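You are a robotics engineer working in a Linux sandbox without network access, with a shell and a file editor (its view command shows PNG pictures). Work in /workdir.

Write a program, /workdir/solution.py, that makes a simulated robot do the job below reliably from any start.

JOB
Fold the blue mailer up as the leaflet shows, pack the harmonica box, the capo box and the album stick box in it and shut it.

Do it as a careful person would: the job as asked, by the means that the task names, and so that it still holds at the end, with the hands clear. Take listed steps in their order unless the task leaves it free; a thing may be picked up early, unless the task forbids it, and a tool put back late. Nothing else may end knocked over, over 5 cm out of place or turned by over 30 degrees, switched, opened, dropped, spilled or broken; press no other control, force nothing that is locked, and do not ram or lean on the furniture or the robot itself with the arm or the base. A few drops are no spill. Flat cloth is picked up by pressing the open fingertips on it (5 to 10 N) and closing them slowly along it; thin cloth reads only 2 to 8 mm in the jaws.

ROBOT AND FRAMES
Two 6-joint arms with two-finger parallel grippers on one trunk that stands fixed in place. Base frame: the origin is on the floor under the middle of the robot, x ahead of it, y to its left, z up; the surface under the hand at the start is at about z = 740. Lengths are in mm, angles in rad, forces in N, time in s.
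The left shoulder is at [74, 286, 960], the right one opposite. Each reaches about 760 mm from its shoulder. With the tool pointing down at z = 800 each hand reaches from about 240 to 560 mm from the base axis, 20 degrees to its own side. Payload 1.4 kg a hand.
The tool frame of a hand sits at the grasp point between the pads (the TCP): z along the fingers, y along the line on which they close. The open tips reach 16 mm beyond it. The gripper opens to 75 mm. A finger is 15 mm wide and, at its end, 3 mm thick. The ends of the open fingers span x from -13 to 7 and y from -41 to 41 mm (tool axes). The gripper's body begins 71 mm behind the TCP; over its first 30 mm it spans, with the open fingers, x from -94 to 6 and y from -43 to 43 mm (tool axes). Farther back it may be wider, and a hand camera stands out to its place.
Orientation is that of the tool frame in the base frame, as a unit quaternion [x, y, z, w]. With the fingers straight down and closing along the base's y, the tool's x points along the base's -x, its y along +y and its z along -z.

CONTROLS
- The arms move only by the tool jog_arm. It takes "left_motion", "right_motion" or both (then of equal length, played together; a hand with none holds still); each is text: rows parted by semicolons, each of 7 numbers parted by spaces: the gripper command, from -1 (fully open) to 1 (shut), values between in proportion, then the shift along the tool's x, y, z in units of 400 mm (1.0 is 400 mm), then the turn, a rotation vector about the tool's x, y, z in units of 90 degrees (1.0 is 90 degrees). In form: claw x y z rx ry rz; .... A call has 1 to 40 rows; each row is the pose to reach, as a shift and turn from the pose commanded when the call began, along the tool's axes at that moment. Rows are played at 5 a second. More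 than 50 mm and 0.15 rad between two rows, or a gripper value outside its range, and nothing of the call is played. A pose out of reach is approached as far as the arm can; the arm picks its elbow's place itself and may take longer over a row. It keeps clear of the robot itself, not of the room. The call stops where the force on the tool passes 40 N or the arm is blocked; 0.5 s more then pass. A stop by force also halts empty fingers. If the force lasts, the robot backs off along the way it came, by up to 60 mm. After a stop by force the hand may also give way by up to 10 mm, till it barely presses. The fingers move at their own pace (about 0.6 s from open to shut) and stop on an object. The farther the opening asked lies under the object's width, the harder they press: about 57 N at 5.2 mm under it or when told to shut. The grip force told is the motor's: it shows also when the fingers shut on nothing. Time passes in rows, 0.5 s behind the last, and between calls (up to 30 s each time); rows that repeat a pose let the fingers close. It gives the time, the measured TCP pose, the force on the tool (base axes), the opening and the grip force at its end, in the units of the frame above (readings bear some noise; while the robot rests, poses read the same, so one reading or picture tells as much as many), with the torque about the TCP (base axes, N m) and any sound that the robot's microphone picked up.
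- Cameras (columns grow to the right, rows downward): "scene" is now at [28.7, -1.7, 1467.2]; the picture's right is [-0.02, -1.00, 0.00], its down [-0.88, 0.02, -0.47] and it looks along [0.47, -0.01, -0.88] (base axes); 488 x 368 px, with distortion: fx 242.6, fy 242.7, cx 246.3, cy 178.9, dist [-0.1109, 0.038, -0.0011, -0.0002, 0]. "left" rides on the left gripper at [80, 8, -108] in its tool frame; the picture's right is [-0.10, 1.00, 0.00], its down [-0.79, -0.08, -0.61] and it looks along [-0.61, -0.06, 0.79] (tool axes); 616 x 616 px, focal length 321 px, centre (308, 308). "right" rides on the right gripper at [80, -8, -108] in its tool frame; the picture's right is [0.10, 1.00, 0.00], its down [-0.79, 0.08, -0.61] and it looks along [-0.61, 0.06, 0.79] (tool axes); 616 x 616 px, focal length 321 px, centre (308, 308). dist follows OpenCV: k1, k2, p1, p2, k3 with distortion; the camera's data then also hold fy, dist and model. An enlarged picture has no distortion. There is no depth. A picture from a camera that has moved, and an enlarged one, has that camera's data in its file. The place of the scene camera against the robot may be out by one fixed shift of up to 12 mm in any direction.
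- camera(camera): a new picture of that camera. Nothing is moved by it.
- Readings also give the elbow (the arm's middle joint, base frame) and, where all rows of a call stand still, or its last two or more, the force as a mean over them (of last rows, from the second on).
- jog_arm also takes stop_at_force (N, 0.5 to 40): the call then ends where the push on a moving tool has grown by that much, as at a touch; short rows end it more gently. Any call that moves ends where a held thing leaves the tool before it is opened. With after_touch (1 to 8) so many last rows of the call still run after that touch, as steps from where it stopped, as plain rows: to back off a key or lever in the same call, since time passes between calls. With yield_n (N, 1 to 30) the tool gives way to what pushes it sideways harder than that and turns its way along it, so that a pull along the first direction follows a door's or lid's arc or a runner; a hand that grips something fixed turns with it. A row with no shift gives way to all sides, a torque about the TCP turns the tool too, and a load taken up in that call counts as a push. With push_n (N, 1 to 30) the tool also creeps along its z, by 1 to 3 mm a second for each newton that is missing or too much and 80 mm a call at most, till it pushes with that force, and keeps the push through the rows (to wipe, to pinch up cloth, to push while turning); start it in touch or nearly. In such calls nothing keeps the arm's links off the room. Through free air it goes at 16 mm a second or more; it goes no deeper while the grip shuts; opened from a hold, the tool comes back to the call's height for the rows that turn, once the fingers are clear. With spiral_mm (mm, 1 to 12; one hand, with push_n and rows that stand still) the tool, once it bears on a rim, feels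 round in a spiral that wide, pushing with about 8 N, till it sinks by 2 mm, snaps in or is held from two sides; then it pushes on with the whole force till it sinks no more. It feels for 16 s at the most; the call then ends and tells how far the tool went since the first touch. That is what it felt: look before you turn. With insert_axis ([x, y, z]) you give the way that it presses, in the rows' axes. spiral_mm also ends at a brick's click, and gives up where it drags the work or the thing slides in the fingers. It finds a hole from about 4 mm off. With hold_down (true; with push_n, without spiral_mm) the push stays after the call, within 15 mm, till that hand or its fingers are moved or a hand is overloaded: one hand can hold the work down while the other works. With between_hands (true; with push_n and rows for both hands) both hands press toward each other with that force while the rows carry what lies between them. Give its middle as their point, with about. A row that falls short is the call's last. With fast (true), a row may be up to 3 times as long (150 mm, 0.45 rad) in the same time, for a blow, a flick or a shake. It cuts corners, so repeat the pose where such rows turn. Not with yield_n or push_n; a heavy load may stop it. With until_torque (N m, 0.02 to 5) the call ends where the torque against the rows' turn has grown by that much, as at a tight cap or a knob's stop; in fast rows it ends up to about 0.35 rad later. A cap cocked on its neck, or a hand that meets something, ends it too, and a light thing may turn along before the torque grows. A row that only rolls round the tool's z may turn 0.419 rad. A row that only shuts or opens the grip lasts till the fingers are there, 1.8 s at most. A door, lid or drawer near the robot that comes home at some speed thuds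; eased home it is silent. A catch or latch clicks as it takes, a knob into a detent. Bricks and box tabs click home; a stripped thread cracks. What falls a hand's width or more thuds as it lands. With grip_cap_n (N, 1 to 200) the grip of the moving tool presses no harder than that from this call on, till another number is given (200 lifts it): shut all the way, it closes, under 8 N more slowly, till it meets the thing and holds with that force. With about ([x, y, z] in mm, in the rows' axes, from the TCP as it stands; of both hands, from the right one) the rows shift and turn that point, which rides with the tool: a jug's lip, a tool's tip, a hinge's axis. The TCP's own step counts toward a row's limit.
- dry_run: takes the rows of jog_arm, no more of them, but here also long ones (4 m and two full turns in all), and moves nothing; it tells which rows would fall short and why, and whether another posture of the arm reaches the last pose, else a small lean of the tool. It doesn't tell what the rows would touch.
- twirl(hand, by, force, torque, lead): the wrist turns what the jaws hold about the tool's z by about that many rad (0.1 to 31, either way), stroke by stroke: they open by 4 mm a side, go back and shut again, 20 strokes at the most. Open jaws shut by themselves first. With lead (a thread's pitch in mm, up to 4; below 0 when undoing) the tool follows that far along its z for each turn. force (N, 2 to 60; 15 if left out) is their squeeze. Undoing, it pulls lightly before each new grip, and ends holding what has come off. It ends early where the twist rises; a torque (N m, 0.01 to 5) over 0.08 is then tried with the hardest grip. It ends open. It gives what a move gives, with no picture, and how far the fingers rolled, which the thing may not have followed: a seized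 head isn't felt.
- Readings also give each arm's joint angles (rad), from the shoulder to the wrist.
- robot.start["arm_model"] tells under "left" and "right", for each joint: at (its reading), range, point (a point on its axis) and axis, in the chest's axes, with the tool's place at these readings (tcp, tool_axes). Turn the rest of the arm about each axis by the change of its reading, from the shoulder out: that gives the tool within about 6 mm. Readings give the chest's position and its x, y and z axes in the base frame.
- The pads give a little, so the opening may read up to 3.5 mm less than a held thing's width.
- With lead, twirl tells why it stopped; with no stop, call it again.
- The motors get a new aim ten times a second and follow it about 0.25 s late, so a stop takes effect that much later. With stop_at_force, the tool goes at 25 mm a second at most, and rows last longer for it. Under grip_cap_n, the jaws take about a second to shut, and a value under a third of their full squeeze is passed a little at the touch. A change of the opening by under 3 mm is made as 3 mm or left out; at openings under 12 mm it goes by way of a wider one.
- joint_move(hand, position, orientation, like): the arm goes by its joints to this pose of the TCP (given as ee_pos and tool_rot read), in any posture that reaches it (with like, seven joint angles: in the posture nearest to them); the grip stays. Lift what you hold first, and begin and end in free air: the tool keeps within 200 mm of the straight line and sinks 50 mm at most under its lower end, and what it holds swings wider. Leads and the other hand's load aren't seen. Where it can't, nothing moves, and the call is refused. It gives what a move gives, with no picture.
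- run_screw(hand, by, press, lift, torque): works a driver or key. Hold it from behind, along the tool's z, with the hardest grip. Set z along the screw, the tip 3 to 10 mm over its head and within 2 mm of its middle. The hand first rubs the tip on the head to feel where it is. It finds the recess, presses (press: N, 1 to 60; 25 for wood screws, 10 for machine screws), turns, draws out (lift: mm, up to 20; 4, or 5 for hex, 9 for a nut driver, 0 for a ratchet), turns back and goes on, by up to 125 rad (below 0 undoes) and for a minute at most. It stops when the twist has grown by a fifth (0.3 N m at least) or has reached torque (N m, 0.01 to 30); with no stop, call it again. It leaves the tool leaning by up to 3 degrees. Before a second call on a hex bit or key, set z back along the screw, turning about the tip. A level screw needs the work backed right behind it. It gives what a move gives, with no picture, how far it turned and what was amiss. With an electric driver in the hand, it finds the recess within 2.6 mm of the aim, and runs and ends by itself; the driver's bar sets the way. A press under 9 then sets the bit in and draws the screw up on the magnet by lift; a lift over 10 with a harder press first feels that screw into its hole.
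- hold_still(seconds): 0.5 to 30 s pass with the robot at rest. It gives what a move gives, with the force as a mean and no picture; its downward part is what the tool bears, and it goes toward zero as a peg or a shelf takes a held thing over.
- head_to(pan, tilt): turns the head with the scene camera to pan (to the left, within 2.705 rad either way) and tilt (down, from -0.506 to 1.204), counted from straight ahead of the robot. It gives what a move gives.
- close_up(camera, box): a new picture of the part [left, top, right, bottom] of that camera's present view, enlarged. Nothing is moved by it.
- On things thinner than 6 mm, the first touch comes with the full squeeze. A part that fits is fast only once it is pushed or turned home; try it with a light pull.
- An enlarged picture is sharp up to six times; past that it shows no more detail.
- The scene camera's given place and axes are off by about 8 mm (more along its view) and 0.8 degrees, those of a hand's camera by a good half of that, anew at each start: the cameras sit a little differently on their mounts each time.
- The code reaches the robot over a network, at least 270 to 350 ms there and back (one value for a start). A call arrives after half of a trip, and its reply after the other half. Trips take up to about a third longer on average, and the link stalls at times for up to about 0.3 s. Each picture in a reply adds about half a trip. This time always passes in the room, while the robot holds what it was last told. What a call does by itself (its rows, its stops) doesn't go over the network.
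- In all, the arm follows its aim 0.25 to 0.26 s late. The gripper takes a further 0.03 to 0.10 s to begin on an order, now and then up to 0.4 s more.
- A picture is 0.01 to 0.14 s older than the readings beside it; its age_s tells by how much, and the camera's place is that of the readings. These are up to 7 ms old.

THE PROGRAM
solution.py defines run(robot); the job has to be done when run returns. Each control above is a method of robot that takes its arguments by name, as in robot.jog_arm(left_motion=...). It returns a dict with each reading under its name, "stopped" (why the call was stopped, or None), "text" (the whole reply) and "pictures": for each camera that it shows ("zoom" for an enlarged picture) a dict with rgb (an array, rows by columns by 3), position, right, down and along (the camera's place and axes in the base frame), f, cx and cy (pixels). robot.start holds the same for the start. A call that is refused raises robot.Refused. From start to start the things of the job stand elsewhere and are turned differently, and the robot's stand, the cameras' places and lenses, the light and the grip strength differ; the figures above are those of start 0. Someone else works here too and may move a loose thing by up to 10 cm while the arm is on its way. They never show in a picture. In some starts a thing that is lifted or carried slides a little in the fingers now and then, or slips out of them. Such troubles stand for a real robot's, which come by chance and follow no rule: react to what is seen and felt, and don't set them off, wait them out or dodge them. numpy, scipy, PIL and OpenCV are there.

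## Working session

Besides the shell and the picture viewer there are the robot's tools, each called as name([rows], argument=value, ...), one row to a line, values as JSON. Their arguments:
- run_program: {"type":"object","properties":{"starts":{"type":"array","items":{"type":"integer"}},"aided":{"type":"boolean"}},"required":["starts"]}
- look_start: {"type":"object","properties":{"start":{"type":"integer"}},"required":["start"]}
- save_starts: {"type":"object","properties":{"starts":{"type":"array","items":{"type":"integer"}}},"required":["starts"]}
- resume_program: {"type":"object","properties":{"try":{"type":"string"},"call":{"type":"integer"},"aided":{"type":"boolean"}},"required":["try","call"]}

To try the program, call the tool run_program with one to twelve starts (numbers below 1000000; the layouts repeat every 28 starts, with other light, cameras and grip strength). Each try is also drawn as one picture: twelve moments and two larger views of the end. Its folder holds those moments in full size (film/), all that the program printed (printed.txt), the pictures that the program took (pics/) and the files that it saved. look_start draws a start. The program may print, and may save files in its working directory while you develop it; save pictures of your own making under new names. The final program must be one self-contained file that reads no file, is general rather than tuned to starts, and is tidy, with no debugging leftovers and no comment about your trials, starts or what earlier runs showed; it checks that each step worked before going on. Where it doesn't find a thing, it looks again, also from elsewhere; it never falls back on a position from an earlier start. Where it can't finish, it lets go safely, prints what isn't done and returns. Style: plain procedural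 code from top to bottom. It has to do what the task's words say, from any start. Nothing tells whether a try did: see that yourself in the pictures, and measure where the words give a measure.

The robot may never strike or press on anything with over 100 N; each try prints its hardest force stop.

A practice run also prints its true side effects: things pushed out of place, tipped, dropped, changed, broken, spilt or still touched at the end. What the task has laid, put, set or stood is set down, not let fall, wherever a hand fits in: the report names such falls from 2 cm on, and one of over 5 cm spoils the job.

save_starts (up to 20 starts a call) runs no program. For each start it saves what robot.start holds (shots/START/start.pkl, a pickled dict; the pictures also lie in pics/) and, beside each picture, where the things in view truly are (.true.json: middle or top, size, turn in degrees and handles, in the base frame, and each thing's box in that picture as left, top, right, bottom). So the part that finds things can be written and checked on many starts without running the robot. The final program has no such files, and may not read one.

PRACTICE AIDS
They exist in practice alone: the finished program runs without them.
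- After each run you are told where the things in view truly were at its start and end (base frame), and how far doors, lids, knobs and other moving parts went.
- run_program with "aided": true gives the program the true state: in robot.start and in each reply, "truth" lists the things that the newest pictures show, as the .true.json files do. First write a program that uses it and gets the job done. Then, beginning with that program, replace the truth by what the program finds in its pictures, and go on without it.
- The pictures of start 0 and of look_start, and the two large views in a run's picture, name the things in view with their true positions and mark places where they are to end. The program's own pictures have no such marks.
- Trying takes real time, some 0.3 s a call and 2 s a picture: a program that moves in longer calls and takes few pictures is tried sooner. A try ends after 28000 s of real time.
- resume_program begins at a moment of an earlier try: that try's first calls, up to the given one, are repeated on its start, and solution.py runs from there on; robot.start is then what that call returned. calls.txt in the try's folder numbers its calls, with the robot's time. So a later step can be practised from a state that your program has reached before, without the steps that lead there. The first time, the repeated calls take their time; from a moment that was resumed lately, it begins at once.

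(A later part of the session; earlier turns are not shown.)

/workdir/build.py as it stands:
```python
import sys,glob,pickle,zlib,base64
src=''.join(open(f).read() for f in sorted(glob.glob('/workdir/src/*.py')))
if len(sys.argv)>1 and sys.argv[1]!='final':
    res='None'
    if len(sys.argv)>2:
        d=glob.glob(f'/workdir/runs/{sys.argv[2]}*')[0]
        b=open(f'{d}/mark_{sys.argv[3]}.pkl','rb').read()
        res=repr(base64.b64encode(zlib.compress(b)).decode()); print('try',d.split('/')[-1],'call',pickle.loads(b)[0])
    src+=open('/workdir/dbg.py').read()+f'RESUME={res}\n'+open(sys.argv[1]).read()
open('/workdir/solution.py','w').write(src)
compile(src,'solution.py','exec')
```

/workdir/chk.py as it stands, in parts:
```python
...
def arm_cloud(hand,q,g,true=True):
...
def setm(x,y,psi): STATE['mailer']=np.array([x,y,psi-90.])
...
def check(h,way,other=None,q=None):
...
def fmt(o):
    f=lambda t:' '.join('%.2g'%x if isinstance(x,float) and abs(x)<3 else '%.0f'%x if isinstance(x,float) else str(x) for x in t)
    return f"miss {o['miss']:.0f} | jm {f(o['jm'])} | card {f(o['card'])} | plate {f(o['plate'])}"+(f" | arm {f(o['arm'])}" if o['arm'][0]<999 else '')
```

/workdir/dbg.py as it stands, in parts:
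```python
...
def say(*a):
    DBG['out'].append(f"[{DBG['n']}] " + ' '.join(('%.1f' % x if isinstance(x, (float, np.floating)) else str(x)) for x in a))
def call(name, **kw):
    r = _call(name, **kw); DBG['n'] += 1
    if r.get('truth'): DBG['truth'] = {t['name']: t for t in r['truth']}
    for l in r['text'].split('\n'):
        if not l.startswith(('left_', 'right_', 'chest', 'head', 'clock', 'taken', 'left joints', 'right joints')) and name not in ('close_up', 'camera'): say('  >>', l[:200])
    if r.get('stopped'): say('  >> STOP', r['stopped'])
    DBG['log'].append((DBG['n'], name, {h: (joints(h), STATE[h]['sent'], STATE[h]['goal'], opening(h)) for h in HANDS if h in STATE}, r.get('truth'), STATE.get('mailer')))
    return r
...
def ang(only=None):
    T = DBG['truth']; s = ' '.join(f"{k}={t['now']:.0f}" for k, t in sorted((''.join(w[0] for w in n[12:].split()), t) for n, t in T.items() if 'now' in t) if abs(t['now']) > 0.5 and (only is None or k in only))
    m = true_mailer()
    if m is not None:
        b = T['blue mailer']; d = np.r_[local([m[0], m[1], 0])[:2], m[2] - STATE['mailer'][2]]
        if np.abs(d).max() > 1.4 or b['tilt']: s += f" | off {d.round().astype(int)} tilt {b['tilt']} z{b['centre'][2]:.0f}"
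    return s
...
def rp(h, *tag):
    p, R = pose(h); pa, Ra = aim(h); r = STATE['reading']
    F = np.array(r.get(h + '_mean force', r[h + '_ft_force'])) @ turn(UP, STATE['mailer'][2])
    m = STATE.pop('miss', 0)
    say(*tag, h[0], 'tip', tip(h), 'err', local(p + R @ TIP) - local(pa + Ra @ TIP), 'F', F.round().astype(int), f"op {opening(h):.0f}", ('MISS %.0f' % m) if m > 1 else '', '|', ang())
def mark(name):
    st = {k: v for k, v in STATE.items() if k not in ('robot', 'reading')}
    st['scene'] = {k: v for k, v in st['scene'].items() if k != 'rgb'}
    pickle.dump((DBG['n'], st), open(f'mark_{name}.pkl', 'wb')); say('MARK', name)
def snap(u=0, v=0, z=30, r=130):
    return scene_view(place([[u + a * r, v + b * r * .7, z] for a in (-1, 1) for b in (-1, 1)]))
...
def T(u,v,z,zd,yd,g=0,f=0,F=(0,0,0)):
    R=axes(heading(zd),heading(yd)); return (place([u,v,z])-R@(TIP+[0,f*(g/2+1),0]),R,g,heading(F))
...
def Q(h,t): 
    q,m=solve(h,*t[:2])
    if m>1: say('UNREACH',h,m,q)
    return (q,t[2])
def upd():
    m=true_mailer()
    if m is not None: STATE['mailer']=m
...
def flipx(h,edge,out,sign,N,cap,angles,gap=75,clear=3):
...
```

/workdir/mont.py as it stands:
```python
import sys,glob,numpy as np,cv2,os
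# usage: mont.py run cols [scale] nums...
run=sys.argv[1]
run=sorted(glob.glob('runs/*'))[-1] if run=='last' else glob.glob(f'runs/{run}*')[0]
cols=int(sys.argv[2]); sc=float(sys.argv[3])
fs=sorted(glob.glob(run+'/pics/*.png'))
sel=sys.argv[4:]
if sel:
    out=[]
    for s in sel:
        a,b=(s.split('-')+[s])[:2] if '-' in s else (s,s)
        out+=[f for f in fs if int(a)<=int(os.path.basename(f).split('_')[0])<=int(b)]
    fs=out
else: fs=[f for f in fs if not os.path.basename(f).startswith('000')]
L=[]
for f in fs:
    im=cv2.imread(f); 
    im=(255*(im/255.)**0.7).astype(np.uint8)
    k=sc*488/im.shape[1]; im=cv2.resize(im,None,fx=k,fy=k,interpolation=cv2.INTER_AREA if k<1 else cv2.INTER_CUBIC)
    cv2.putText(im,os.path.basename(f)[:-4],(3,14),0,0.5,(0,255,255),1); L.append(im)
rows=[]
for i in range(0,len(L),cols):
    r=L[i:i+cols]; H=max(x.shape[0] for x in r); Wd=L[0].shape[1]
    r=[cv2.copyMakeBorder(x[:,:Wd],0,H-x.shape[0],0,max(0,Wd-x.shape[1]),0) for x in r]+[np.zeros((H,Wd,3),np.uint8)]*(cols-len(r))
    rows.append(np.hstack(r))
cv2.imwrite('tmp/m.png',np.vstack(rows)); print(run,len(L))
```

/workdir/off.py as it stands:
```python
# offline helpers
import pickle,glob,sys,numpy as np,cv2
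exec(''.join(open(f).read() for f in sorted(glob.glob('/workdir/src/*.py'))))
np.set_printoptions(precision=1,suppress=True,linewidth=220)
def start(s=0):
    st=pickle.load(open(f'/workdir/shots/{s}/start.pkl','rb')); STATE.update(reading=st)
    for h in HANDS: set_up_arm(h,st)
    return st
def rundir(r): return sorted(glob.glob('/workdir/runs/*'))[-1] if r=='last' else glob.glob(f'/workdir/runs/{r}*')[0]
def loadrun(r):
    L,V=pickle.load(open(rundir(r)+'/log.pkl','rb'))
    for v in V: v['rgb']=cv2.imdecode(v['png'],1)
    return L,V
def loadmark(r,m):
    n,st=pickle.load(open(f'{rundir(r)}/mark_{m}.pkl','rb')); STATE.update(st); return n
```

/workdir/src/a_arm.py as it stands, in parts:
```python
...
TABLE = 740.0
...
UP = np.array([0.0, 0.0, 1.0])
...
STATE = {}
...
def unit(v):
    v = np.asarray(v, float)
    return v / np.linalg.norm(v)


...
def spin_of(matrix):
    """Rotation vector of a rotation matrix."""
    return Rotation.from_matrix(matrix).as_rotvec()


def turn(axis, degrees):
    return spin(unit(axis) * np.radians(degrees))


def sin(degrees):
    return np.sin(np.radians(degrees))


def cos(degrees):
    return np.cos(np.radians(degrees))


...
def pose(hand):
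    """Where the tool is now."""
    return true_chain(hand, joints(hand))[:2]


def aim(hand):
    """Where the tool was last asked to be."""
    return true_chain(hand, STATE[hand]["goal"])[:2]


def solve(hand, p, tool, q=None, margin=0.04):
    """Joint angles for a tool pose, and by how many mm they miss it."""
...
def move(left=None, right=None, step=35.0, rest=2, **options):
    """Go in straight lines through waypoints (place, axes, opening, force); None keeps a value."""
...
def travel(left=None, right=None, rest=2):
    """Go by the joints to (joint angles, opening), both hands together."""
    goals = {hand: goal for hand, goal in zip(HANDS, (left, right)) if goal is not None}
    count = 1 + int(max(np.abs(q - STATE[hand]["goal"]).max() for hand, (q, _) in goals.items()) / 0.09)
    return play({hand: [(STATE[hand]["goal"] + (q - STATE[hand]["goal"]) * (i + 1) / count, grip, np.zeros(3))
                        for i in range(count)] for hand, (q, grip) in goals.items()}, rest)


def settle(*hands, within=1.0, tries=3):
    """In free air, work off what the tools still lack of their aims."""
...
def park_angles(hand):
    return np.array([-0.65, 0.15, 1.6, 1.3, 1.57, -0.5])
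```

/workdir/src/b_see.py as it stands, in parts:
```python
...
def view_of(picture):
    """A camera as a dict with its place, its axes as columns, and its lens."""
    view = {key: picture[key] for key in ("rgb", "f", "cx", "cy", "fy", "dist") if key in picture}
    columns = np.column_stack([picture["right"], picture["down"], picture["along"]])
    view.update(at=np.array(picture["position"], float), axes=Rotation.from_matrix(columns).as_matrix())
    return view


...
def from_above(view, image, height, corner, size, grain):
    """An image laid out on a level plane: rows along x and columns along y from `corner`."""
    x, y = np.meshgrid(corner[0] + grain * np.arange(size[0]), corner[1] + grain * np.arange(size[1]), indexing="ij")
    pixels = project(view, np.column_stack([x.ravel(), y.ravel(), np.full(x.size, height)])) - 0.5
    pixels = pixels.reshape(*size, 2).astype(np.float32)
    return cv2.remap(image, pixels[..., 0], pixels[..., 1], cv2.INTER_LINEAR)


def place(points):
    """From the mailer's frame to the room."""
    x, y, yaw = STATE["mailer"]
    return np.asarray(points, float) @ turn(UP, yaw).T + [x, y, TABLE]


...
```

```bash
cd /workdir && cat $(ls -d runs/* | tail -1)/out.txt; python3 mont.py last 3 1.0
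```

```text
[47] == down [-40.5 -62.5   0.3] [ -40.3 -139.3   -1.4] l tip [ -40.4 -100.9   -0.6] err [-0.4 -3.6 -1.8] F [ 1  3 23] op 75  | 
[48] shut [-40.4 -65.4   0.1] [ -40.2 -137.    -1.5] l tip [ -40.3 -101.2   -0.7] err [-0.3 -3.9 -2. ] F [ 0 -1 22] op 70  | 
[49] 4 [-41.  -64.3   0.6] [ -40.7 -135.8    5.3] [78.7 -7.6  0. ] l tip [ -40.9 -100.1    2.9] err [-0.9 -2.9 -2.4] F [ 0 -5 19] op 70  | fw=5
[50] 10 [-40.8 -63.7   0.9] [ -40.5 -134.4   12.5] [86.4  1.7  3. ] l tip [-40.7 -99.1   6.7] err [-0.7 -2.3 -2.4] F [ 0 -5 19] op 70  | fw=10
[51] 20 [-40.8 -63.4   1.5] [ -40.7 -130.7   25.1] [81.5 -1.1 -4. ] l tip [-40.8 -97.1  13.3] err [-0.8 -1.9 -1.8] F [ 0 -4 20] op 69  | fw=21
[52] 30 [-40.7 -62.2   1.7] [ -40.4 -124.3   36.7] [75.7  0.4 -7. ] l tip [-40.6 -93.2  19.2] err [-0.6 -0.7 -1.6] F [ 0 -4 20] op 69  | fw=31
[53] 42 [-40.8 -61.1   2.1] [ -40.5 -114.4   49. ] [ 54.1   1.  -11. ] l tip [-40.6 -87.7  25.5] err [-0.6  0.3 -1.3] F [-1 -3 20] op 69  | fw=43
[56] open l tip [ -41.2 -101.2    9.7] err [-1.2 -4.3  1.3] F [ 0 -1  2] op 75  | fw=14
[57] off l tip [-36.4 -95.9  83.1] err [3.6 0.9 4.6] F [1 0 0] op 75  | fw=14
[63] == down [-118.1  131.7   -3.5] [-118.4   57.9    0. ] l tip [-118.3   94.8   -1.7] err [-0.3 -0.9 -3. ] F [ 1  2 21] op 72  | fw=14
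[64] shut [-118.   128.8   -3.5] [-118.5   59.3    0. ] l tip [-118.2   94.    -1.7] err [-0.2 -1.7 -3.1] F [ 1  3 22] op 68  | fw=14
[65] 4 [-116.5  127.2    4.3] [-117.1   58.     0.4] [-72.6  11.2   5. ] l tip [-116.8   92.6    2.3] err [ 1.2 -3.2 -2.9] F [ 1  4 17] op 67  | bw=6 fw=14 lbe=1
[66] 10 [-116.1  126.7   11.3] [-116.6   58.3    0.4] [-82.1  10.6  -3. ] l tip [-116.4   92.5    5.9] err [ 1.6 -2.8 -2.9] F [ 1  4 18] op 67  | bw=11 fw=14 lbe=5
[67] 20 [-117.1  121.    21. ] [-117.6   55.6   -0.8] [-75.5  11.9   0. ] l tip [-117.4   88.3   10.1] err [ 0.6 -5.4 -4.5] F [ 1  3 17] op 67  | bw=20 fw=14 lbe=8
[68] 30 [-117.4  114.3   30.7] [-118.    54.4   -1.5] [-67.6   6.7   1. ] l tip [-117.7   84.3   14.6] err [ 0.3 -6.8 -5.4] F [ 1  3 17] op 66  | bw=30 fw=14 lbe=7
[69] 42 [-118.3  105.8   41.4] [-119.    54.2   -3. ] [-74.  -13.3  15. ] l tip [-118.6   80.    19.2] err [-0.6 -6.9 -6.7] F [ 0 -1 24] op 66  | bw=42 fw=14 lbe=7
[70] 55 [-118.8   95.2   52. ] [-119.4   55.3   -2.8] [-55.7 -22.4  14. ] l tip [-119.1   75.2   24.6] err [-1.1 -5.9 -6.5] F [ 1 -3 23] op 66  | bw=56 fw=14 lbe=6
[73] open l tip [-117.9   97.5   16.9] err [0.1 4.2 1.2] F [ 0 -2  5] op 75  | bw=22 fw=14 lbe=7
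[74] off l tip [-116.1   97.4   92. ] err [1.9 4.1 6.2] F [0 0 0] op 75  | bw=22 fw=14
[74] MARK flipped
runs/017_start0 2
```

```bash
cd /workdir
cat >> chk.py <<'EOF'
def tool(az,tilt,roll):
    z=np.array([cos(az)*sin(tilt),sin(az)*sin(tilt),-cos(tilt)]); y=np.array([-sin(az),cos(az),0])
    return z,turn(z,roll)@y
def W(p,o,g=0,f=0): return T(*p,*tool(*o),g,f)
def score(o): return min(o['card'][0],o['plate'][0]-10,o['arm'][0]-10,o['jm'][0]*150-o['miss']*3)
def cloud(h,w): return arm_cloud(h,solve(h,w[0],w[1])[0],w[2])
EOF
cat > t.py <<'EOF'
from chk import *
import itertools
start(0)
POSES=((315,235,25),(385,180,25),(385,120,25),(315,100,25))
R=[]
for p,az,tilt,roll in itertools.product(((30,-25,3),(60,-25,3),(0,-25,3)),(105,120,135,150),(35,43,50),(0,90,-90)):
    os_=[]
    for m in POSES:
        setm(*m); os_.append(check('right',[(W(p,(az,tilt,roll)),dict(front=14,back=b,lid=l),()) for b,l in ((20,0),(120,15))]))
    o=min(os_,key=score); R.append((score(o),p,az,tilt,roll,fmt(o)))
for r in sorted(R)[::-1][:8]: print('%.0f'%r[0],*r[1:])
R=[]
for az,tilt,roll in itertools.product((-30,-15,0),(60,70),(0,45,90,-45,-90)):
    os_=[]
    for m in POSES:
        setm(*m); way=[]
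        for a,b,l,w in ((14,21,0,25),(40,35,8,30),(85,80,14,20),(126,120,14,10)):
            way.append((W((-120,59+135*cos(a),135*sin(a)),(az,tilt,roll)),{'front':14,'back':b,'lid':l,'left wing':w},('left wing',)))
        os_.append(check('left',way))
    o=min(os_,key=score); R.append((score(o),az,tilt,roll,fmt(o)))
for r in sorted(R)[::-1][:8]: print('%.0f'%r[0],*r[1:])
EOF
time python3 t.py
```

```text
-1 (60, -25, 3) 135 50 -90 miss 0 | jm 0.29 6 0 | card -0.83 body right front ear 0 | plate 13 j4 0
-1 (60, -25, 3) 135 50 90 miss 0 | jm 0.67 3 0 | card -1.2 body right wing 1 | plate 11 cam 0
-2 (60, -25, 3) 135 43 90 miss 0 | jm 0.88 6 0 | card -1.5 mot right wing 1 | plate 80 cam 0
-3 (60, -25, 3) 135 50 0 miss 0 | jm 0.66 3 0 | card -2.9 mot right wing 1 | plate 70 j4 0
-3 (30, -25, 3) 135 50 -90 miss 0 | jm 0.26 6 0 | card -3 j5 flap 1 | plate 52 j4 0
-4 (60, -25, 3) 150 50 90 miss 0 | jm 0.93 6 0 | card -4 mot right wing 1 | plate 36 cam 0
-6 (0, -25, 3) 135 50 -90 miss 0 | jm 0.4 6 0 | card -1.2 cam right wing 1 | plate 4 j5 0
-7 (60, -25, 3) 120 50 -90 miss 0 | jm 0.66 6 0 | card -0.95 body front 0 | plate 2.6 j5 0
14 0 60 -90 miss 0 | jm 0.3 4 1 | card 25 tip lid 1 | plate 24 body 3
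-6 0 70 -90 miss 0 | jm 0.055 4 0 | card 12 body table 0 | plate 4 cam 3
-10 0 60 -45 miss 0 | jm 0.3 4 2 | card 15 cam table 0 | plate 0 cam 3
-11 0 70 -45 miss 0 | jm 0.32 5 0 | card -11 cam table 0 | plate 10 cam 3
-11 -15 60 -45 miss 6 | jm 0.04 4 0 | card 17 cam table 0 | plate 0 cam 3
-19 -15 60 -90 miss 8 | jm 0.04 4 0 | card 23 tip lid 1 | plate 25 cam 3
-40 0 60 0 miss 15 | jm 0.04 6 1 | card 2 cam table 0 | plate 0 cam 3
-44 -15 70 -45 miss 17 | jm 0.04 4 0 | card -1.9 cam table 0 | plate 0 cam 3
real	0m18.502s
user	0m17.761s
sys	0m0.161s
```

```bash
cd /workdir && cat >> dbg.py <<'EOF'
def tool(az,tilt,roll):
    z=np.array([cos(az)*sin(tilt),sin(az)*sin(tilt),-cos(tilt)]); y=np.array([-sin(az),cos(az),0])
    return z,turn(z,roll)@y
def W(p,o,g=0,f=0,F=(0,0,0)): return T(*p,*tool(*o),g,f,F)
def park(*hs): travel(**{h:(park_angles(h),0.) for h in hs})
def holdx(h,p,o,N=22,g=0,via=90):
    travel(**{h:Q(h,W((*p,via),o,g))}); move(**{h:W((*p,12),o,g)}); settle(h)
    move(**{h:[W((*p,3),o,g),W((*p,3),o,g,F=(0,0,-N))]}); rp(h,'hold')
def lift(h,dz=80):
    p,R=aim(h); move(**{h:[(p,R,None,np.zeros(3)),(p+dz*UP,)]})
def dragx(h,p,o,to,N=12,g=75):
    upd(); holdx(h,p,o,N,g); m0=np.array(STATE['mailer']); to=np.array([to[0],to[1],to[2]-90.])
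    way=[]
    for s in np.linspace(0,1,7)[1:]:
        STATE['mailer']=m0+(to-m0)*s; way.append(W((*p,3),o,g,F=(0,0,-N)))
    move(**{h:way},step=10); rp(h,'dragged')
EOF
cat > e13.py <<'EOF'
def experiment():
    dragx('left',(0,0),(90,0,0),(385,150,25)); lift('left'); rp('left'); upd()
    o=(0,60,-90); B=lambda u,r,a: W((u,59+r*cos(a),1.4+r*sin(a)),o)
    move(left=W((-220,100,130),o))
    holdx('right',(35,-25),(135,48,90),24)
    move(left=[B(-190,135,25),B(-175,135,14),B(-120,135,13)]); rp('left','under'); snap(-60,100,50,150)
    for a in (30,50,75,100,118):
        move(left=[B(-120,135,a-10),B(-120,135,a)],step=10); rp('left',a)
    snap(-60,50,100,170)
    move(left=[B(-120,135,90),B(-120,135,60),B(-120,90,52),B(-88,62,52)],step=15); rp('left','behind'); snap(-60,50,100,170)
    for a in (80,100,119):
        move(left=[B(-88,62,a-10),B(-88,62,a)],step=6); rp('left',a)
    snap(-60,50,100,170)
    move(left=[B(-88,62,100),B(-88,62,70),B(-200,100,65)],step=10); rp('left','away'); rp('right')
    lift('right',60); park('left','right'); say(ang()); snap(0,30,60,260)
    mark('back')
EOF
python3 build.py e13.py 017 flipped
```

```text
try 017_start0 call 74
```

resume_program(try="017_start0", call=74, aided=true)

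```text
start 0: the program ran to its end; ended at 249 s after 34 calls; force stops 0; side effects: none; picture: runs/018_start0/film.png
truly, at the start (base frame, mm): blue mailer middle [405.0, 129.0, 741.0], turned -77.0 degrees; harmonica box middle [435.0, -346.0, 756.0], turned 162.0 degrees; blue mailer inside top [409.0, 130.0, 743.0], turned -77.0 degrees; capo box middle [457.0, -277.0, 756.0], turned 162.0 degrees; album stick box middle [479.0, -209.0, 756.0], turned 162.0 degrees; blue mailer front wall middle [312.0, 107.0, 741.0], turned to 0.0 degrees (shut 90.0, open 0.0); blue mailer right front ear middle [342.0, -15.0, 741.0], turned to -0.0 degrees (shut 90.0, open 0.0); order board middle [457.0, -277.0, 744.0], turned 162.0 degrees; blue mailer right inner wall middle [455.0, -84.0, 741.0], turned to 0.0 degrees (shut 90.0, open 0.0); blue mailer right wall top middle [446.0, -46.0, 741.0], turned to 0.0 degrees (shut 90.0, open 0.0); blue mailer left front ear middle [284.0, 231.0, 741.0], turned to -0.0 degrees (shut 90.0, open 0.0); blue mailer right outer wall middle [437.0, -7.0, 741.0], turned to -0.0 degrees (shut 90.0, open 0.0); blue mailer left outer wall middle [373.0, 265.0, 741.0], turned to -0.0 degrees (shut 90.0, open 0.0); blue mailer back wall middle [498.0, 151.0, 741.0], turned to -0.0 degrees (shut 90.0, open 0.0); blue mailer right back ear middle [525.0, 28.0, 741.0], turned to 0.0 degrees (shut 90.0, open 0.0); blue mailer left wall top middle [364.0, 304.0, 741.0], turned to 0.0 degrees (shut 90.0, open 0.0)
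truly, at the end (base frame, mm): blue mailer middle [409.0, 118.0, 763.0], turned -83.0 degrees; harmonica box middle [435.0, -346.0, 756.0], turned 162.0 degrees; blue mailer inside top [414.0, 119.0, 763.0], turned -83.0 degrees; capo box middle [457.0, -277.0, 756.0], turned 162.0 degrees; album stick box middle [479.0, -209.0, 756.0], turned 162.0 degrees; blue mailer left inner wall middle [383.0, 336.0, 763.0], turned to -0.0 degrees (shut 90.0, open 0.0); blue mailer left front ear middle [312.0, 234.0, 805.0], turned to -0.0 degrees (shut 90.0, open 0.0); blue mailer left wall top middle [388.0, 297.0, 763.0], turned to 0.1 degrees (shut 90.0, open 0.0); blue mailer left outer wall middle [393.0, 257.0, 763.0], turned to 0.0 degrees (shut 90.0, open 0.0); purple mini plug middle [542.0, 607.0, 754.0], turned 90.0 degrees; order board middle [457.0, -277.0, 744.0], turned 162.0 degrees; red mini plug middle [542.0, 639.0, 754.0], turned 90.0 degrees; green mini plug middle [542.0, 671.0, 754.0], turned 90.0 degrees; blue mailer left back ear middle [484.0, 255.0, 742.0], turned to 0.2 degrees (shut 90.0, open 0.0); blue mailer front wall middle [326.0, 108.0, 806.0], turned to 14.9 degrees (shut 90.0, open 0.0)
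truly, parts that move: blue mailer front wall turns from 90 (shut) to 0 (open) degrees: 0 at the start, 0 to 43.2 on the way, 14.9 at the end; blue mailer right front ear turns from 90 (shut) to 0 (open) degrees: -0 at the start, -0 to -0 on the way, -0 at the end; blue mailer right inner wall turns from 90 (shut) to 0 (open) degrees: 0 at the start, 0 to 0 on the way, -0 at the end; blue mailer right wall top turns from 90 (shut) to 0 (open) degrees: 0 at the start, 0 to 0 on the way, -0 at the end; blue mailer left front ear turns from 90 (shut) to 0 (open) degrees: -0 at the start, -0 to -0 on the way, -0 at the end; blue mailer right outer wall turns from 90 (shut) to 0 (open) degrees: -0 at the start, -0 to 0.2 on the way, 0 at the end; blue mailer left outer wall turns from 90 (shut) to 0 (open) degrees: -0 at the start, -0 to 0.1 on the way, 0 at the end; blue mailer back wall turns from 90 (shut) to 0 (open) degrees: -0 at the start, -0.3 to 55.5 on the way, 21 at the end
```

```bash
cd /workdir && cat $(ls -d runs/* | tail -1)/out.txt; python3 mont.py last 3 1.2
```

```text
[80] hold l tip [-0.2 -0.2  1.5] err [-0.2 -0.2 -1.5] F [-1  1 14] op 75  | bw=22 fw=14
[81] dragged l tip [20.7  7.6  4.7] err [20.7  7.6  1.7] F [ 5  1 10] op 74  | bw=22 fw=14 | off [ 23   0 -10] tilt 0 z741
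[82] l tip [ 3.5 -0.8 86.2] err [ 3.5 -0.8  3.2] F [ 0  0 -1] op 75  | bw=21 fw=15 | off [ 23   4 -10] tilt 21 z763
[89]   >> stops so far: 1
[89]   >> stopped in row 9 (right hand): the arm was blocked; the commanded pose is now the measured one
[89]   >> STOP stopped in row 9 (right hand): the arm was blocked; the commanded pose is now the measured one
[90]   >> stops so far: 1
[90] hold r tip [ 33.2 -25.8   1.6] err [-0.8  0.4  1.4] F [ 0 -2  0] op 0 MISS 2 | bw=20 fw=15 | off [ 0 -4  0] tilt 0 z741
[91]   >> stops so far: 1
[91] under l tip [-123.6  186.8   34.4] err [-3.8 -2.4  2.6] F [ 1 -2  1] op 0 MISS 11 | bw=20 fw=15 llw=1 | off [10 -6 -5] tilt 0 z742
[93]   >> stops so far: 1
[93] 30 l tip [-123.2  173.9   65.8] err [-3.2 -2.  -3.1] F [-1  4  0] op 0  | bw=22 fw=15 llw=1 | off [13 -5 -6] tilt 0 z742
[94]   >> stops so far: 1
[94] 50 l tip [-123.5  144.2  100.3] err [-3.5 -1.6 -4.6] F [-1  3  0] op 0  | bw=22 fw=15 llw=1 | off [13 -5 -6] tilt 0 z742
[95]   >> stops so far: 1
[95] 75 l tip [-122.4   92.8  127.4] err [-2.4 -1.1 -4.4] F [-1  3  0] op 0  | bw=22 fw=15 llw=1 | off [13 -5 -6] tilt 0 z742
[96]   >> stops so far: 1
[96] 100 l tip [-122.1   34.5  130.8] err [-2.1 -1.1 -3.6] F [ 0  2 -1] op 0  | bw=22 fw=15 | off [13 -5 -6] tilt 0 z742
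[97]   >> stops so far: 1
[97] 118 l tip [-122.4   -5.2  117.2] err [-2.4 -0.9 -3.4] F [-1  2 -1] op 0  | bw=22 fw=15 | off [13 -5 -6] tilt 0 z742
[99]   >> stops so far: 1
[99] behind l tip [-92.6  94.7  45.2] err [-4.6 -2.4 -5. ] F [-1  2 -1] op 0  | bw=21 fw=15 llw=1 | off [13 -5 -6] tilt 0 z742
[101]   >> stops so far: 1
[101] 80 l tip [-92.3  68.3  57.6] err [-4.3 -1.5 -4.9] F [ 0  2 -2] op 0  | bw=21 fw=15 llw=1 | off [13 -5 -6] tilt 0 z742
[102]   >> stops so far: 1
[102] 100 l tip [-92.1  46.2  58.1] err [-4.1 -1.9 -4.4] F [-1  2 -1] op 0  | bw=21 fw=15 llw=1 | off [13 -5 -6] tilt 0 z742
[103]   >> stops so far: 1
[103] 119 l tip [-91.9  27.6  51.3] err [-3.9 -1.3 -4.4] F [-1  2 -1] op 0  | bw=21 fw=15 | off [13 -5 -6] tilt 0 z742
[105]   >> stops so far: 1
[105] away l tip [-203.4  100.8   94.4] err [-3.4 -0.4  2.4] F [ 1 -3  1] op 0  | bw=21 fw=15 llw=1 | off [13 -5 -6] tilt 0 z742
[105] r tip [ 32.9 -25.2   2.2] err [-1.1  1.1  2. ] F [0 0 0] op 0  | bw=21 fw=15 llw=1 | off [13 -5 -6] tilt 0 z742
[106]   >> stops so far: 1
[107]   >> stops so far: 1
[107] fw=15 | off [14 -1 -6] tilt 21 z763
[108] MARK back
runs/018_start0 5
```

View /workdir/tmp/m.png

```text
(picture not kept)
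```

```bash
cd /workdir
python3 - <<'EOF'
import re
s=open('/workdir/dbg.py').read()
s=s.replace("'left joints', 'right joints'))","'left joints', 'right joints','stops so far'))")
s=s[:s.index('def dragx')]+'''def dragx(h,p,o,to,N=7,g=75):
    upd(); holdx(h,p,o,N,g); m0=np.array(STATE['mailer']); to=np.array([to[0],to[1],to[2]-90.])
    way=[]; last=place((*p,3))
    for s in np.linspace(0,1,7)[1:]:
        STATE['mailer']=m0+(to-m0)*s; w=W((*p,3),o,g); now_=place((*p,3))
        way.append((*w[:3],N*(0.5*unit(now_-last)-UP))); last=now_
    way.append((*w[:3],-N*UP))
    move(**{h:way},step=12); rp(h,'dragged',np.degrees(spin_of(pose(h)[1]@aim(h)[1].T)))
'''
open('/workdir/dbg.py','w').write(s)
EOF
cat > e13.py <<'EOF'
def experiment():
    dragx('left',(-160,0),(0,0,0),(385,190,-15)); lift('left'); rp('left')
    dragx('left',(-160,0),(0,0,0),(385,150,25)); lift('left'); rp('left')
    flipx('left',(20,-131.8),[0,-1,0],-1,20,12,(4,20,44))
    upd(); holdx('right',(35,-25),(135,48,90),14)
    flipx('left',(-118,128.8),[0,1,0],1,20,12,(4,20,55),gap=72); upd()
    mark('flipped')
    o=(0,60,-90); B=lambda u,r,a: W((u,59+r*cos(a),1.4+r*sin(a)),o)
    move(left=[W((-200,100,130),o),B(-190,145,20),B(-175,145,6),B(-122,145,5)]); rp('left','under'); snap(-60,100,50,150)
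    for a in (30,50,75,100,118):
        move(left=[B(-122,140,a-10),B(-122,140,a)],step=10); rp('left',a)
    snap(-60,50,100,170)
    move(left=[B(-120,135,90),B(-120,135,60),B(-120,90,52),B(-88,62,52)],step=15); rp('left','behind'); snap(-60,50,100,170)
    for a in (80,100,119):
        move(left=[B(-88,62,a-10),B(-88,62,a)],step=6); rp('left',a)
    snap(-60,50,100,170)
    move(left=[B(-88,62,100),B(-88,62,70),B(-200,100,65)],step=10); rp('left','away'); rp('right')
    lift('right',60); park('left','right'); say(ang()); snap(0,30,60,260)
    mark('back')
EOF
python3 build.py e13.py 007 cal
```

```text
try 007_start0 call 41
```

resume_program(try="007_start0", call=41, aided=true)

```text
start 0: the program ran to its end; ended at 253 s after 67 calls; force stops 0; side effects: none; picture: runs/019_start0/film.png
truly, at the start (base frame, mm): blue mailer middle [405.0, 129.0, 741.0], turned -77.0 degrees; harmonica box middle [435.0, -346.0, 756.0], turned 162.0 degrees; blue mailer inside top [409.0, 130.0, 743.0], turned -77.0 degrees; capo box middle [457.0, -277.0, 756.0], turned 162.0 degrees; album stick box middle [479.0, -209.0, 756.0], turned 162.0 degrees; blue mailer front wall middle [312.0, 107.0, 741.0], turned to 0.0 degrees (shut 90.0, open 0.0); blue mailer right front ear middle [342.0, -15.0, 741.0], turned to -0.0 degrees (shut 90.0, open 0.0); order board middle [457.0, -277.0, 744.0], turned 162.0 degrees; blue mailer right inner wall middle [455.0, -84.0, 741.0], turned to 0.0 degrees (shut 90.0, open 0.0); blue mailer right wall top middle [446.0, -46.0, 741.0], turned to 0.0 degrees (shut 90.0, open 0.0); blue mailer left front ear middle [284.0, 231.0, 741.0], turned to -0.0 degrees (shut 90.0, open 0.0); blue mailer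 right outer wall middle [437.0, -7.0, 741.0], turned to -0.0 degrees (shut 90.0, open 0.0); blue mailer left outer wall middle [373.0, 265.0, 741.0], turned to -0.0 degrees (shut 90.0, open 0.0); blue mailer back wall middle [498.0, 151.0, 741.0], turned to -0.0 degrees (shut 90.0, open 0.0); blue mailer right back ear middle [525.0, 28.0, 741.0], turned to 0.0 degrees (shut 90.0, open 0.0); blue mailer left wall top middle [364.0, 304.0, 741.0], turned to 0.0 degrees (shut 90.0, open 0.0)
truly, at the end (base frame, mm): blue mailer middle [391.0, 159.0, 756.0], turned -79.0 degrees; harmonica box middle [435.0, -346.0, 756.0], turned 162.0 degrees; blue mailer inside top [396.0, 160.0, 757.0], turned -79.0 degrees; capo box middle [457.0, -277.0, 756.0], turned 162.0 degrees; album stick box middle [479.0, -209.0, 756.0], turned 162.0 degrees; blue mailer left inner wall middle [349.0, 374.0, 758.0], turned to 0.0 degrees (shut 90.0, open 0.0); blue mailer left wall top middle [357.0, 336.0, 757.0], turned to 0.4 degrees (shut 90.0, open 0.0); blue mailer left front ear middle [281.0, 266.0, 788.0], turned to 0.0 degrees (shut 90.0, open 0.0); blue mailer left outer wall middle [364.0, 297.0, 757.0], turned to 0.8 degrees (shut 90.0, open 0.0); blue mailer left back ear middle [457.0, 301.0, 742.0], turned to -0.0 degrees (shut 90.0, open 0.0); purple mini plug middle [542.0, 607.0, 754.0], turned 90.0 degrees; order board middle [457.0, -277.0, 744.0], turned 162.0 degrees; red mini plug middle [542.0, 639.0, 754.0], turned 90.0 degrees; green mini plug middle [542.0, 671.0, 754.0], turned 90.0 degrees; blue mailer front wall middle [304.0, 142.0, 789.0], turned to 15.5 degrees (shut 90.0, open 0.0); blue mailer left lid wing middle [552.0, 313.0, 742.0], turned to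 0.0 degrees (shut 90.0, open 0.0)
truly, parts that move: blue mailer front wall turns from 90 (shut) to 0 (open) degrees: 0 at the start, 0 to 45.1 on the way, 15.5 at the end; blue mailer right front ear turns from 90 (shut) to 0 (open) degrees: -0 at the start, -0 to -0 on the way, 0 at the end; blue mailer right inner wall turns from 90 (shut) to 0 (open) degrees: 0 at the start, 0 to 0 on the way, -0 at the end; blue mailer right wall top turns from 90 (shut) to 0 (open) degrees: 0 at the start, 0 to 0 on the way, 0 at the end; blue mailer left front ear turns from 90 (shut) to 0 (open) degrees: -0 at the start, -0 to -0 on the way, 0 at the end; blue mailer right outer wall turns from 90 (shut) to 0 (open) degrees: -0 at the start, -0 to 0.1 on the way, 0 at the end; blue mailer left outer wall turns from 90 (shut) to 0 (open) degrees: -0 at the start, -0 to 2.8 on the way, 0.8 at the end; blue mailer back wall turns from 90 (shut) to 0 (open) degrees: -0 at the start, -0.1 to 19.9 on the way, 14 at the end
```

```bash
cd /workdir && cat $(ls -d runs/* | tail -1)/out.txt; python3 mont.py last 4 0.9
```

```text
[45] hold l tip [-161.5   -2.1    1.2] err [-1.5 -2.1 -1.8] F [ 1  0 10] op 75  | 
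[46] dragged [-0.1  0.5  0.7] l tip [-157.    -2.5    1.2] err [ 3.  -2.5 -1.8] F [ 2 -1  7] op 75  |  | off [13 24 17] tilt 0 z742
[47] l tip [-160.     1.    84.9] err [-0.   1.   1.9] F [0 0 0] op 75  |  | off [13 24 17] tilt 0 z742
[51] hold l tip [-158.2   -1.2    1.2] err [ 1.8 -1.2 -1.8] F [ 0 -1 10] op 75  | 
[52] dragged [-0.5  0.1 -0. ] l tip [-160.7   -1.5    2.1] err [-0.7 -1.5 -0.9] F [-1  2  3] op 75  |  | off [ -8   0 -12] tilt 0 z742
[53] l tip [-158.8    0.7   84.1] err [1.2 0.7 1.1] F [ 0  0 -1] op 75  |  | off [ -8   0 -12] tilt 0 z742
[58] == down [ 19.1 -61.7   0.6] [  18.8 -138.5   -1.3] l tip [  19.  -100.1   -0.4] err [-1.  -2.8 -1.6] F [ 1  2 23] op 75  | 
[59] shut [ 18.9 -67.3   0.4] [  18.4 -136.6   -1.4] l tip [  18.7 -102.    -0.5] err [-1.3 -4.7 -1.8] F [ 1 -1 23] op 67  | 
[60] 4 [ 19.3 -66.2   1.1] [  19.  -135.4    5.6] [ 81.   -0.2 -10. ] l tip [  19.2 -100.8    3.4] err [-0.8 -3.6 -1.9] F [ 0 -6 20] op 67  | fw=5
[61] 20 [ 19.7 -65.    2.1] [  19.3 -130.2   25.6] [ 81.6  -6.5 -11. ] l tip [ 19.5 -97.6  13.8] err [-0.5 -2.5 -1.3] F [ 0 -5 21] op 67  | fw=21
[62] 44 [ 19.8 -61.8   3.5] [  19.2 -112.2   51.1] [ 53.4 -13.3  -9. ] l tip [ 19.5 -87.   27.3] err [-0.5  0.2 -0.5] F [-1 -4 20] op 67  | fw=45
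[65] open l tip [  18.8 -102.1   11.7] err [-1.2 -5.5  2.1] F [1 0 1] op 75  | fw=14
[66] off l tip [ 24.5 -95.   83.8] err [4.5 1.7 4.1] F [ 0  0 -1] op 75  | fw=15
[67]   >> right hand out of reach, approached as far as the arm can: row 21 (row 21: the arm would meet the other arm; short by 36.0 mm and 0.07 rad)
[69]   >> right hand out of reach, approached as far as the arm can: row 1 (row 1: the arm would meet the other arm; short by 5.0 mm and 0.0 rad)
[74]   >> right hand out of reach, approached as far as the arm can: row 2 (row 2: the arm would meet the other arm; short by 31.0 mm and 0.035 rad)
[75] hold r tip [105.   -0.1  59. ] err [0.1 1.2 0.8] F [ 0  0 -1] op 0  | fw=15
[81] == down [-117.9  131.9   -3.3] [-118.1   58.     0. ] l tip [-118.    95.    -1.6] err [ 0.  -0.8 -2.9] F [ 1  2 22] op 72  | 
[82] shut [-118.2  129.1   -3.2] [-118.4   58.8    0.2] l tip [-118.3   94.    -1.5] err [-0.3 -1.8 -2.9] F [ 1  1 22] op 68  | 
[83] 4 [-117.4  128.1    4.6] [-117.5   58.1    0.7] [-73.5  10.8   1. ] l tip [-117.4   93.1    2.6] err [ 0.6 -2.6 -2.6] F [ 0  4 17] op 68  | bw=6 lbe=2
[84] 20 [-118.4  119.4   20.3] [-118.6   55.1   -1.1] [-74.6   5.9   5. ] l tip [-118.5   87.2    9.6] err [-0.5 -6.5 -5. ] F [ 0  4 17] op 66  | bw=20 lbe=8
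[85]   >> stopped in row 14 (left hand): the held thing left the tool; the commanded pose is now the measured one
[85]   >> STOP stopped in row 14 (left hand): the held thing left the tool; the commanded pose is now the measured one
[86] 55 [-119.2   75.4   22.2] [-119.5   66.7   11. ] [-1.   0.2  1. ] l tip [-119.4   71.1   16.6] err [-0.2  0.   0.1] F [-1 -1  1] op 12  | bw=14 | off [-1  2  0] tilt 14 z756
[89] open l tip [-116.1  104.1   17.8] err [ 1.9 10.8  2.1] F [0 0 5] op 74  | bw=14 fw=16 low=3 | off [-1  2  0] tilt 14 z756
[90] off l tip [-117.5   96.5   92.1] err [0.5 3.3 6.4] F [ 0  0 -1] op 75  | bw=14 fw=16 low=1 | off [0 1 0] tilt 14 z756
[90] MARK flipped
[91] under l tip [-116.3  184.7   17.9] err [2.3 2.8 2.2] F [ 1 -2  1] op 0 MISS 28 | bw=14 fw=16 | off [0 0 0] tilt 14 z756
[93] 30 l tip [-120.6  181.7   73.8] err [1.1 1.8 2.5] F [ 0 -2  1] op 0 MISS 19 | bw=14 fw=16 | off [0 0 0] tilt 14 z756
[94] 50 l tip [-121.2  147.2  104.2] err [ 0.8 -1.8 -4.5] F [-1  4 -1] op 0  | bw=14 fw=16 low=1 | off [0 0 0] tilt 14 z756
[95] 75 l tip [-121.3   94.8  134.2] err [ 0.7 -0.4 -2.4] F [-1  2  0] op 0  | bw=14 fw=16 low=1 | off [0 0 0] tilt 14 z756
[96] 100 l tip [-121.3   34.   137.9] err [ 0.7 -0.7 -1.4] F [0 2 0] op 0  | fw=16 low=1 | off [0 0 0] tilt 14 z756
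[97] 118 l tip [-121.    -7.9  124. ] err [ 1.  -1.2 -1. ] F [-1  2 -1] op 0  | fw=16 low=1 | off [0 0 0] tilt 14 z756
[99] behind l tip [-88.5  95.6  46. ] err [-0.5 -1.6 -4.3] F [-1  2 -1] op 0  | bw=14 fw=16 low=1 | off [0 0 0] tilt 14 z756
[101] 80 l tip [-88.   67.7  58.4] err [ 0.  -2.1 -4.1] F [-1  2 -1] op 0  | bw=14 fw=16 low=1 | off [0 0 0] tilt 14 z756
[102] 100 l tip [-87.3  46.4  59.2] err [ 0.7 -1.8 -3.2] F [ 0  2 -1] op 0  | bw=14 low=1 | off [0 0 0] tilt 14 z756
[103] 119 l tip [-88.4  27.6  53.6] err [-0.4 -1.3 -2. ] F [ 0  2 -1] op 0  | bw=14 low=1 | off [0 0 0] tilt 14 z756
[105] away l tip [-200.   102.1   93.2] err [-0.2  0.9  1.4] F [ 1 -3  0] op 0 MISS 1 | fw=16 low=1 | off [0 0 0] tilt 14 z756
[105] r tip [105.4  -2.5  57.6] err [ 0.8 -0.2 -0.6] F [0 0 0] op 0  | fw=16 low=1 | off [0 0 0] tilt 14 z756
[107] fw=16 low=1 | off [0 0 0] tilt 14 z756
[108] MARK back
runs/019_start0 7
```

View /workdir/tmp/m.png

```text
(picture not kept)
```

```bash
cd /workdir
cat > t.py <<'EOF'
from off import *
ims=[]
for s in (3,4,5,10,12,13,14,15,19,24,25,27):
    st=start(s); v=view_of(st['pictures']['scene'])
    im=from_above(v,v['rgb'],TABLE,(500,-250),(175,400),2)[::-1,::-1]
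    im=(255*(im/255.)**0.7).astype(np.uint8)[:,:,::-1].copy()
    for x in range(550,850,50): cv2.line(im,(0,int(174-(x-500)/2)),(400,int(174-(x-500)/2)),(0,255,255) if x==650 else (90,160,160),1); cv2.putText(im,str(x),(2,int(172-(x-500)/2)),0,.35,(0,255,255))
    for y in range(-200,600,200): cv2.putText(im,'|%d'%y,(int(398-(y+250)/2),172),0,.35,(0,255,255))
    cv2.putText(im,str(s),(360,20),0,.7,(0,0,255),2); ims.append(im)
cv2.imwrite('tmp/m.png',np.vstack([np.hstack(ims[i:i+3]) for i in (0,3,6,9)]))
EOF
python3 t.py
```

```text
(no output)
```

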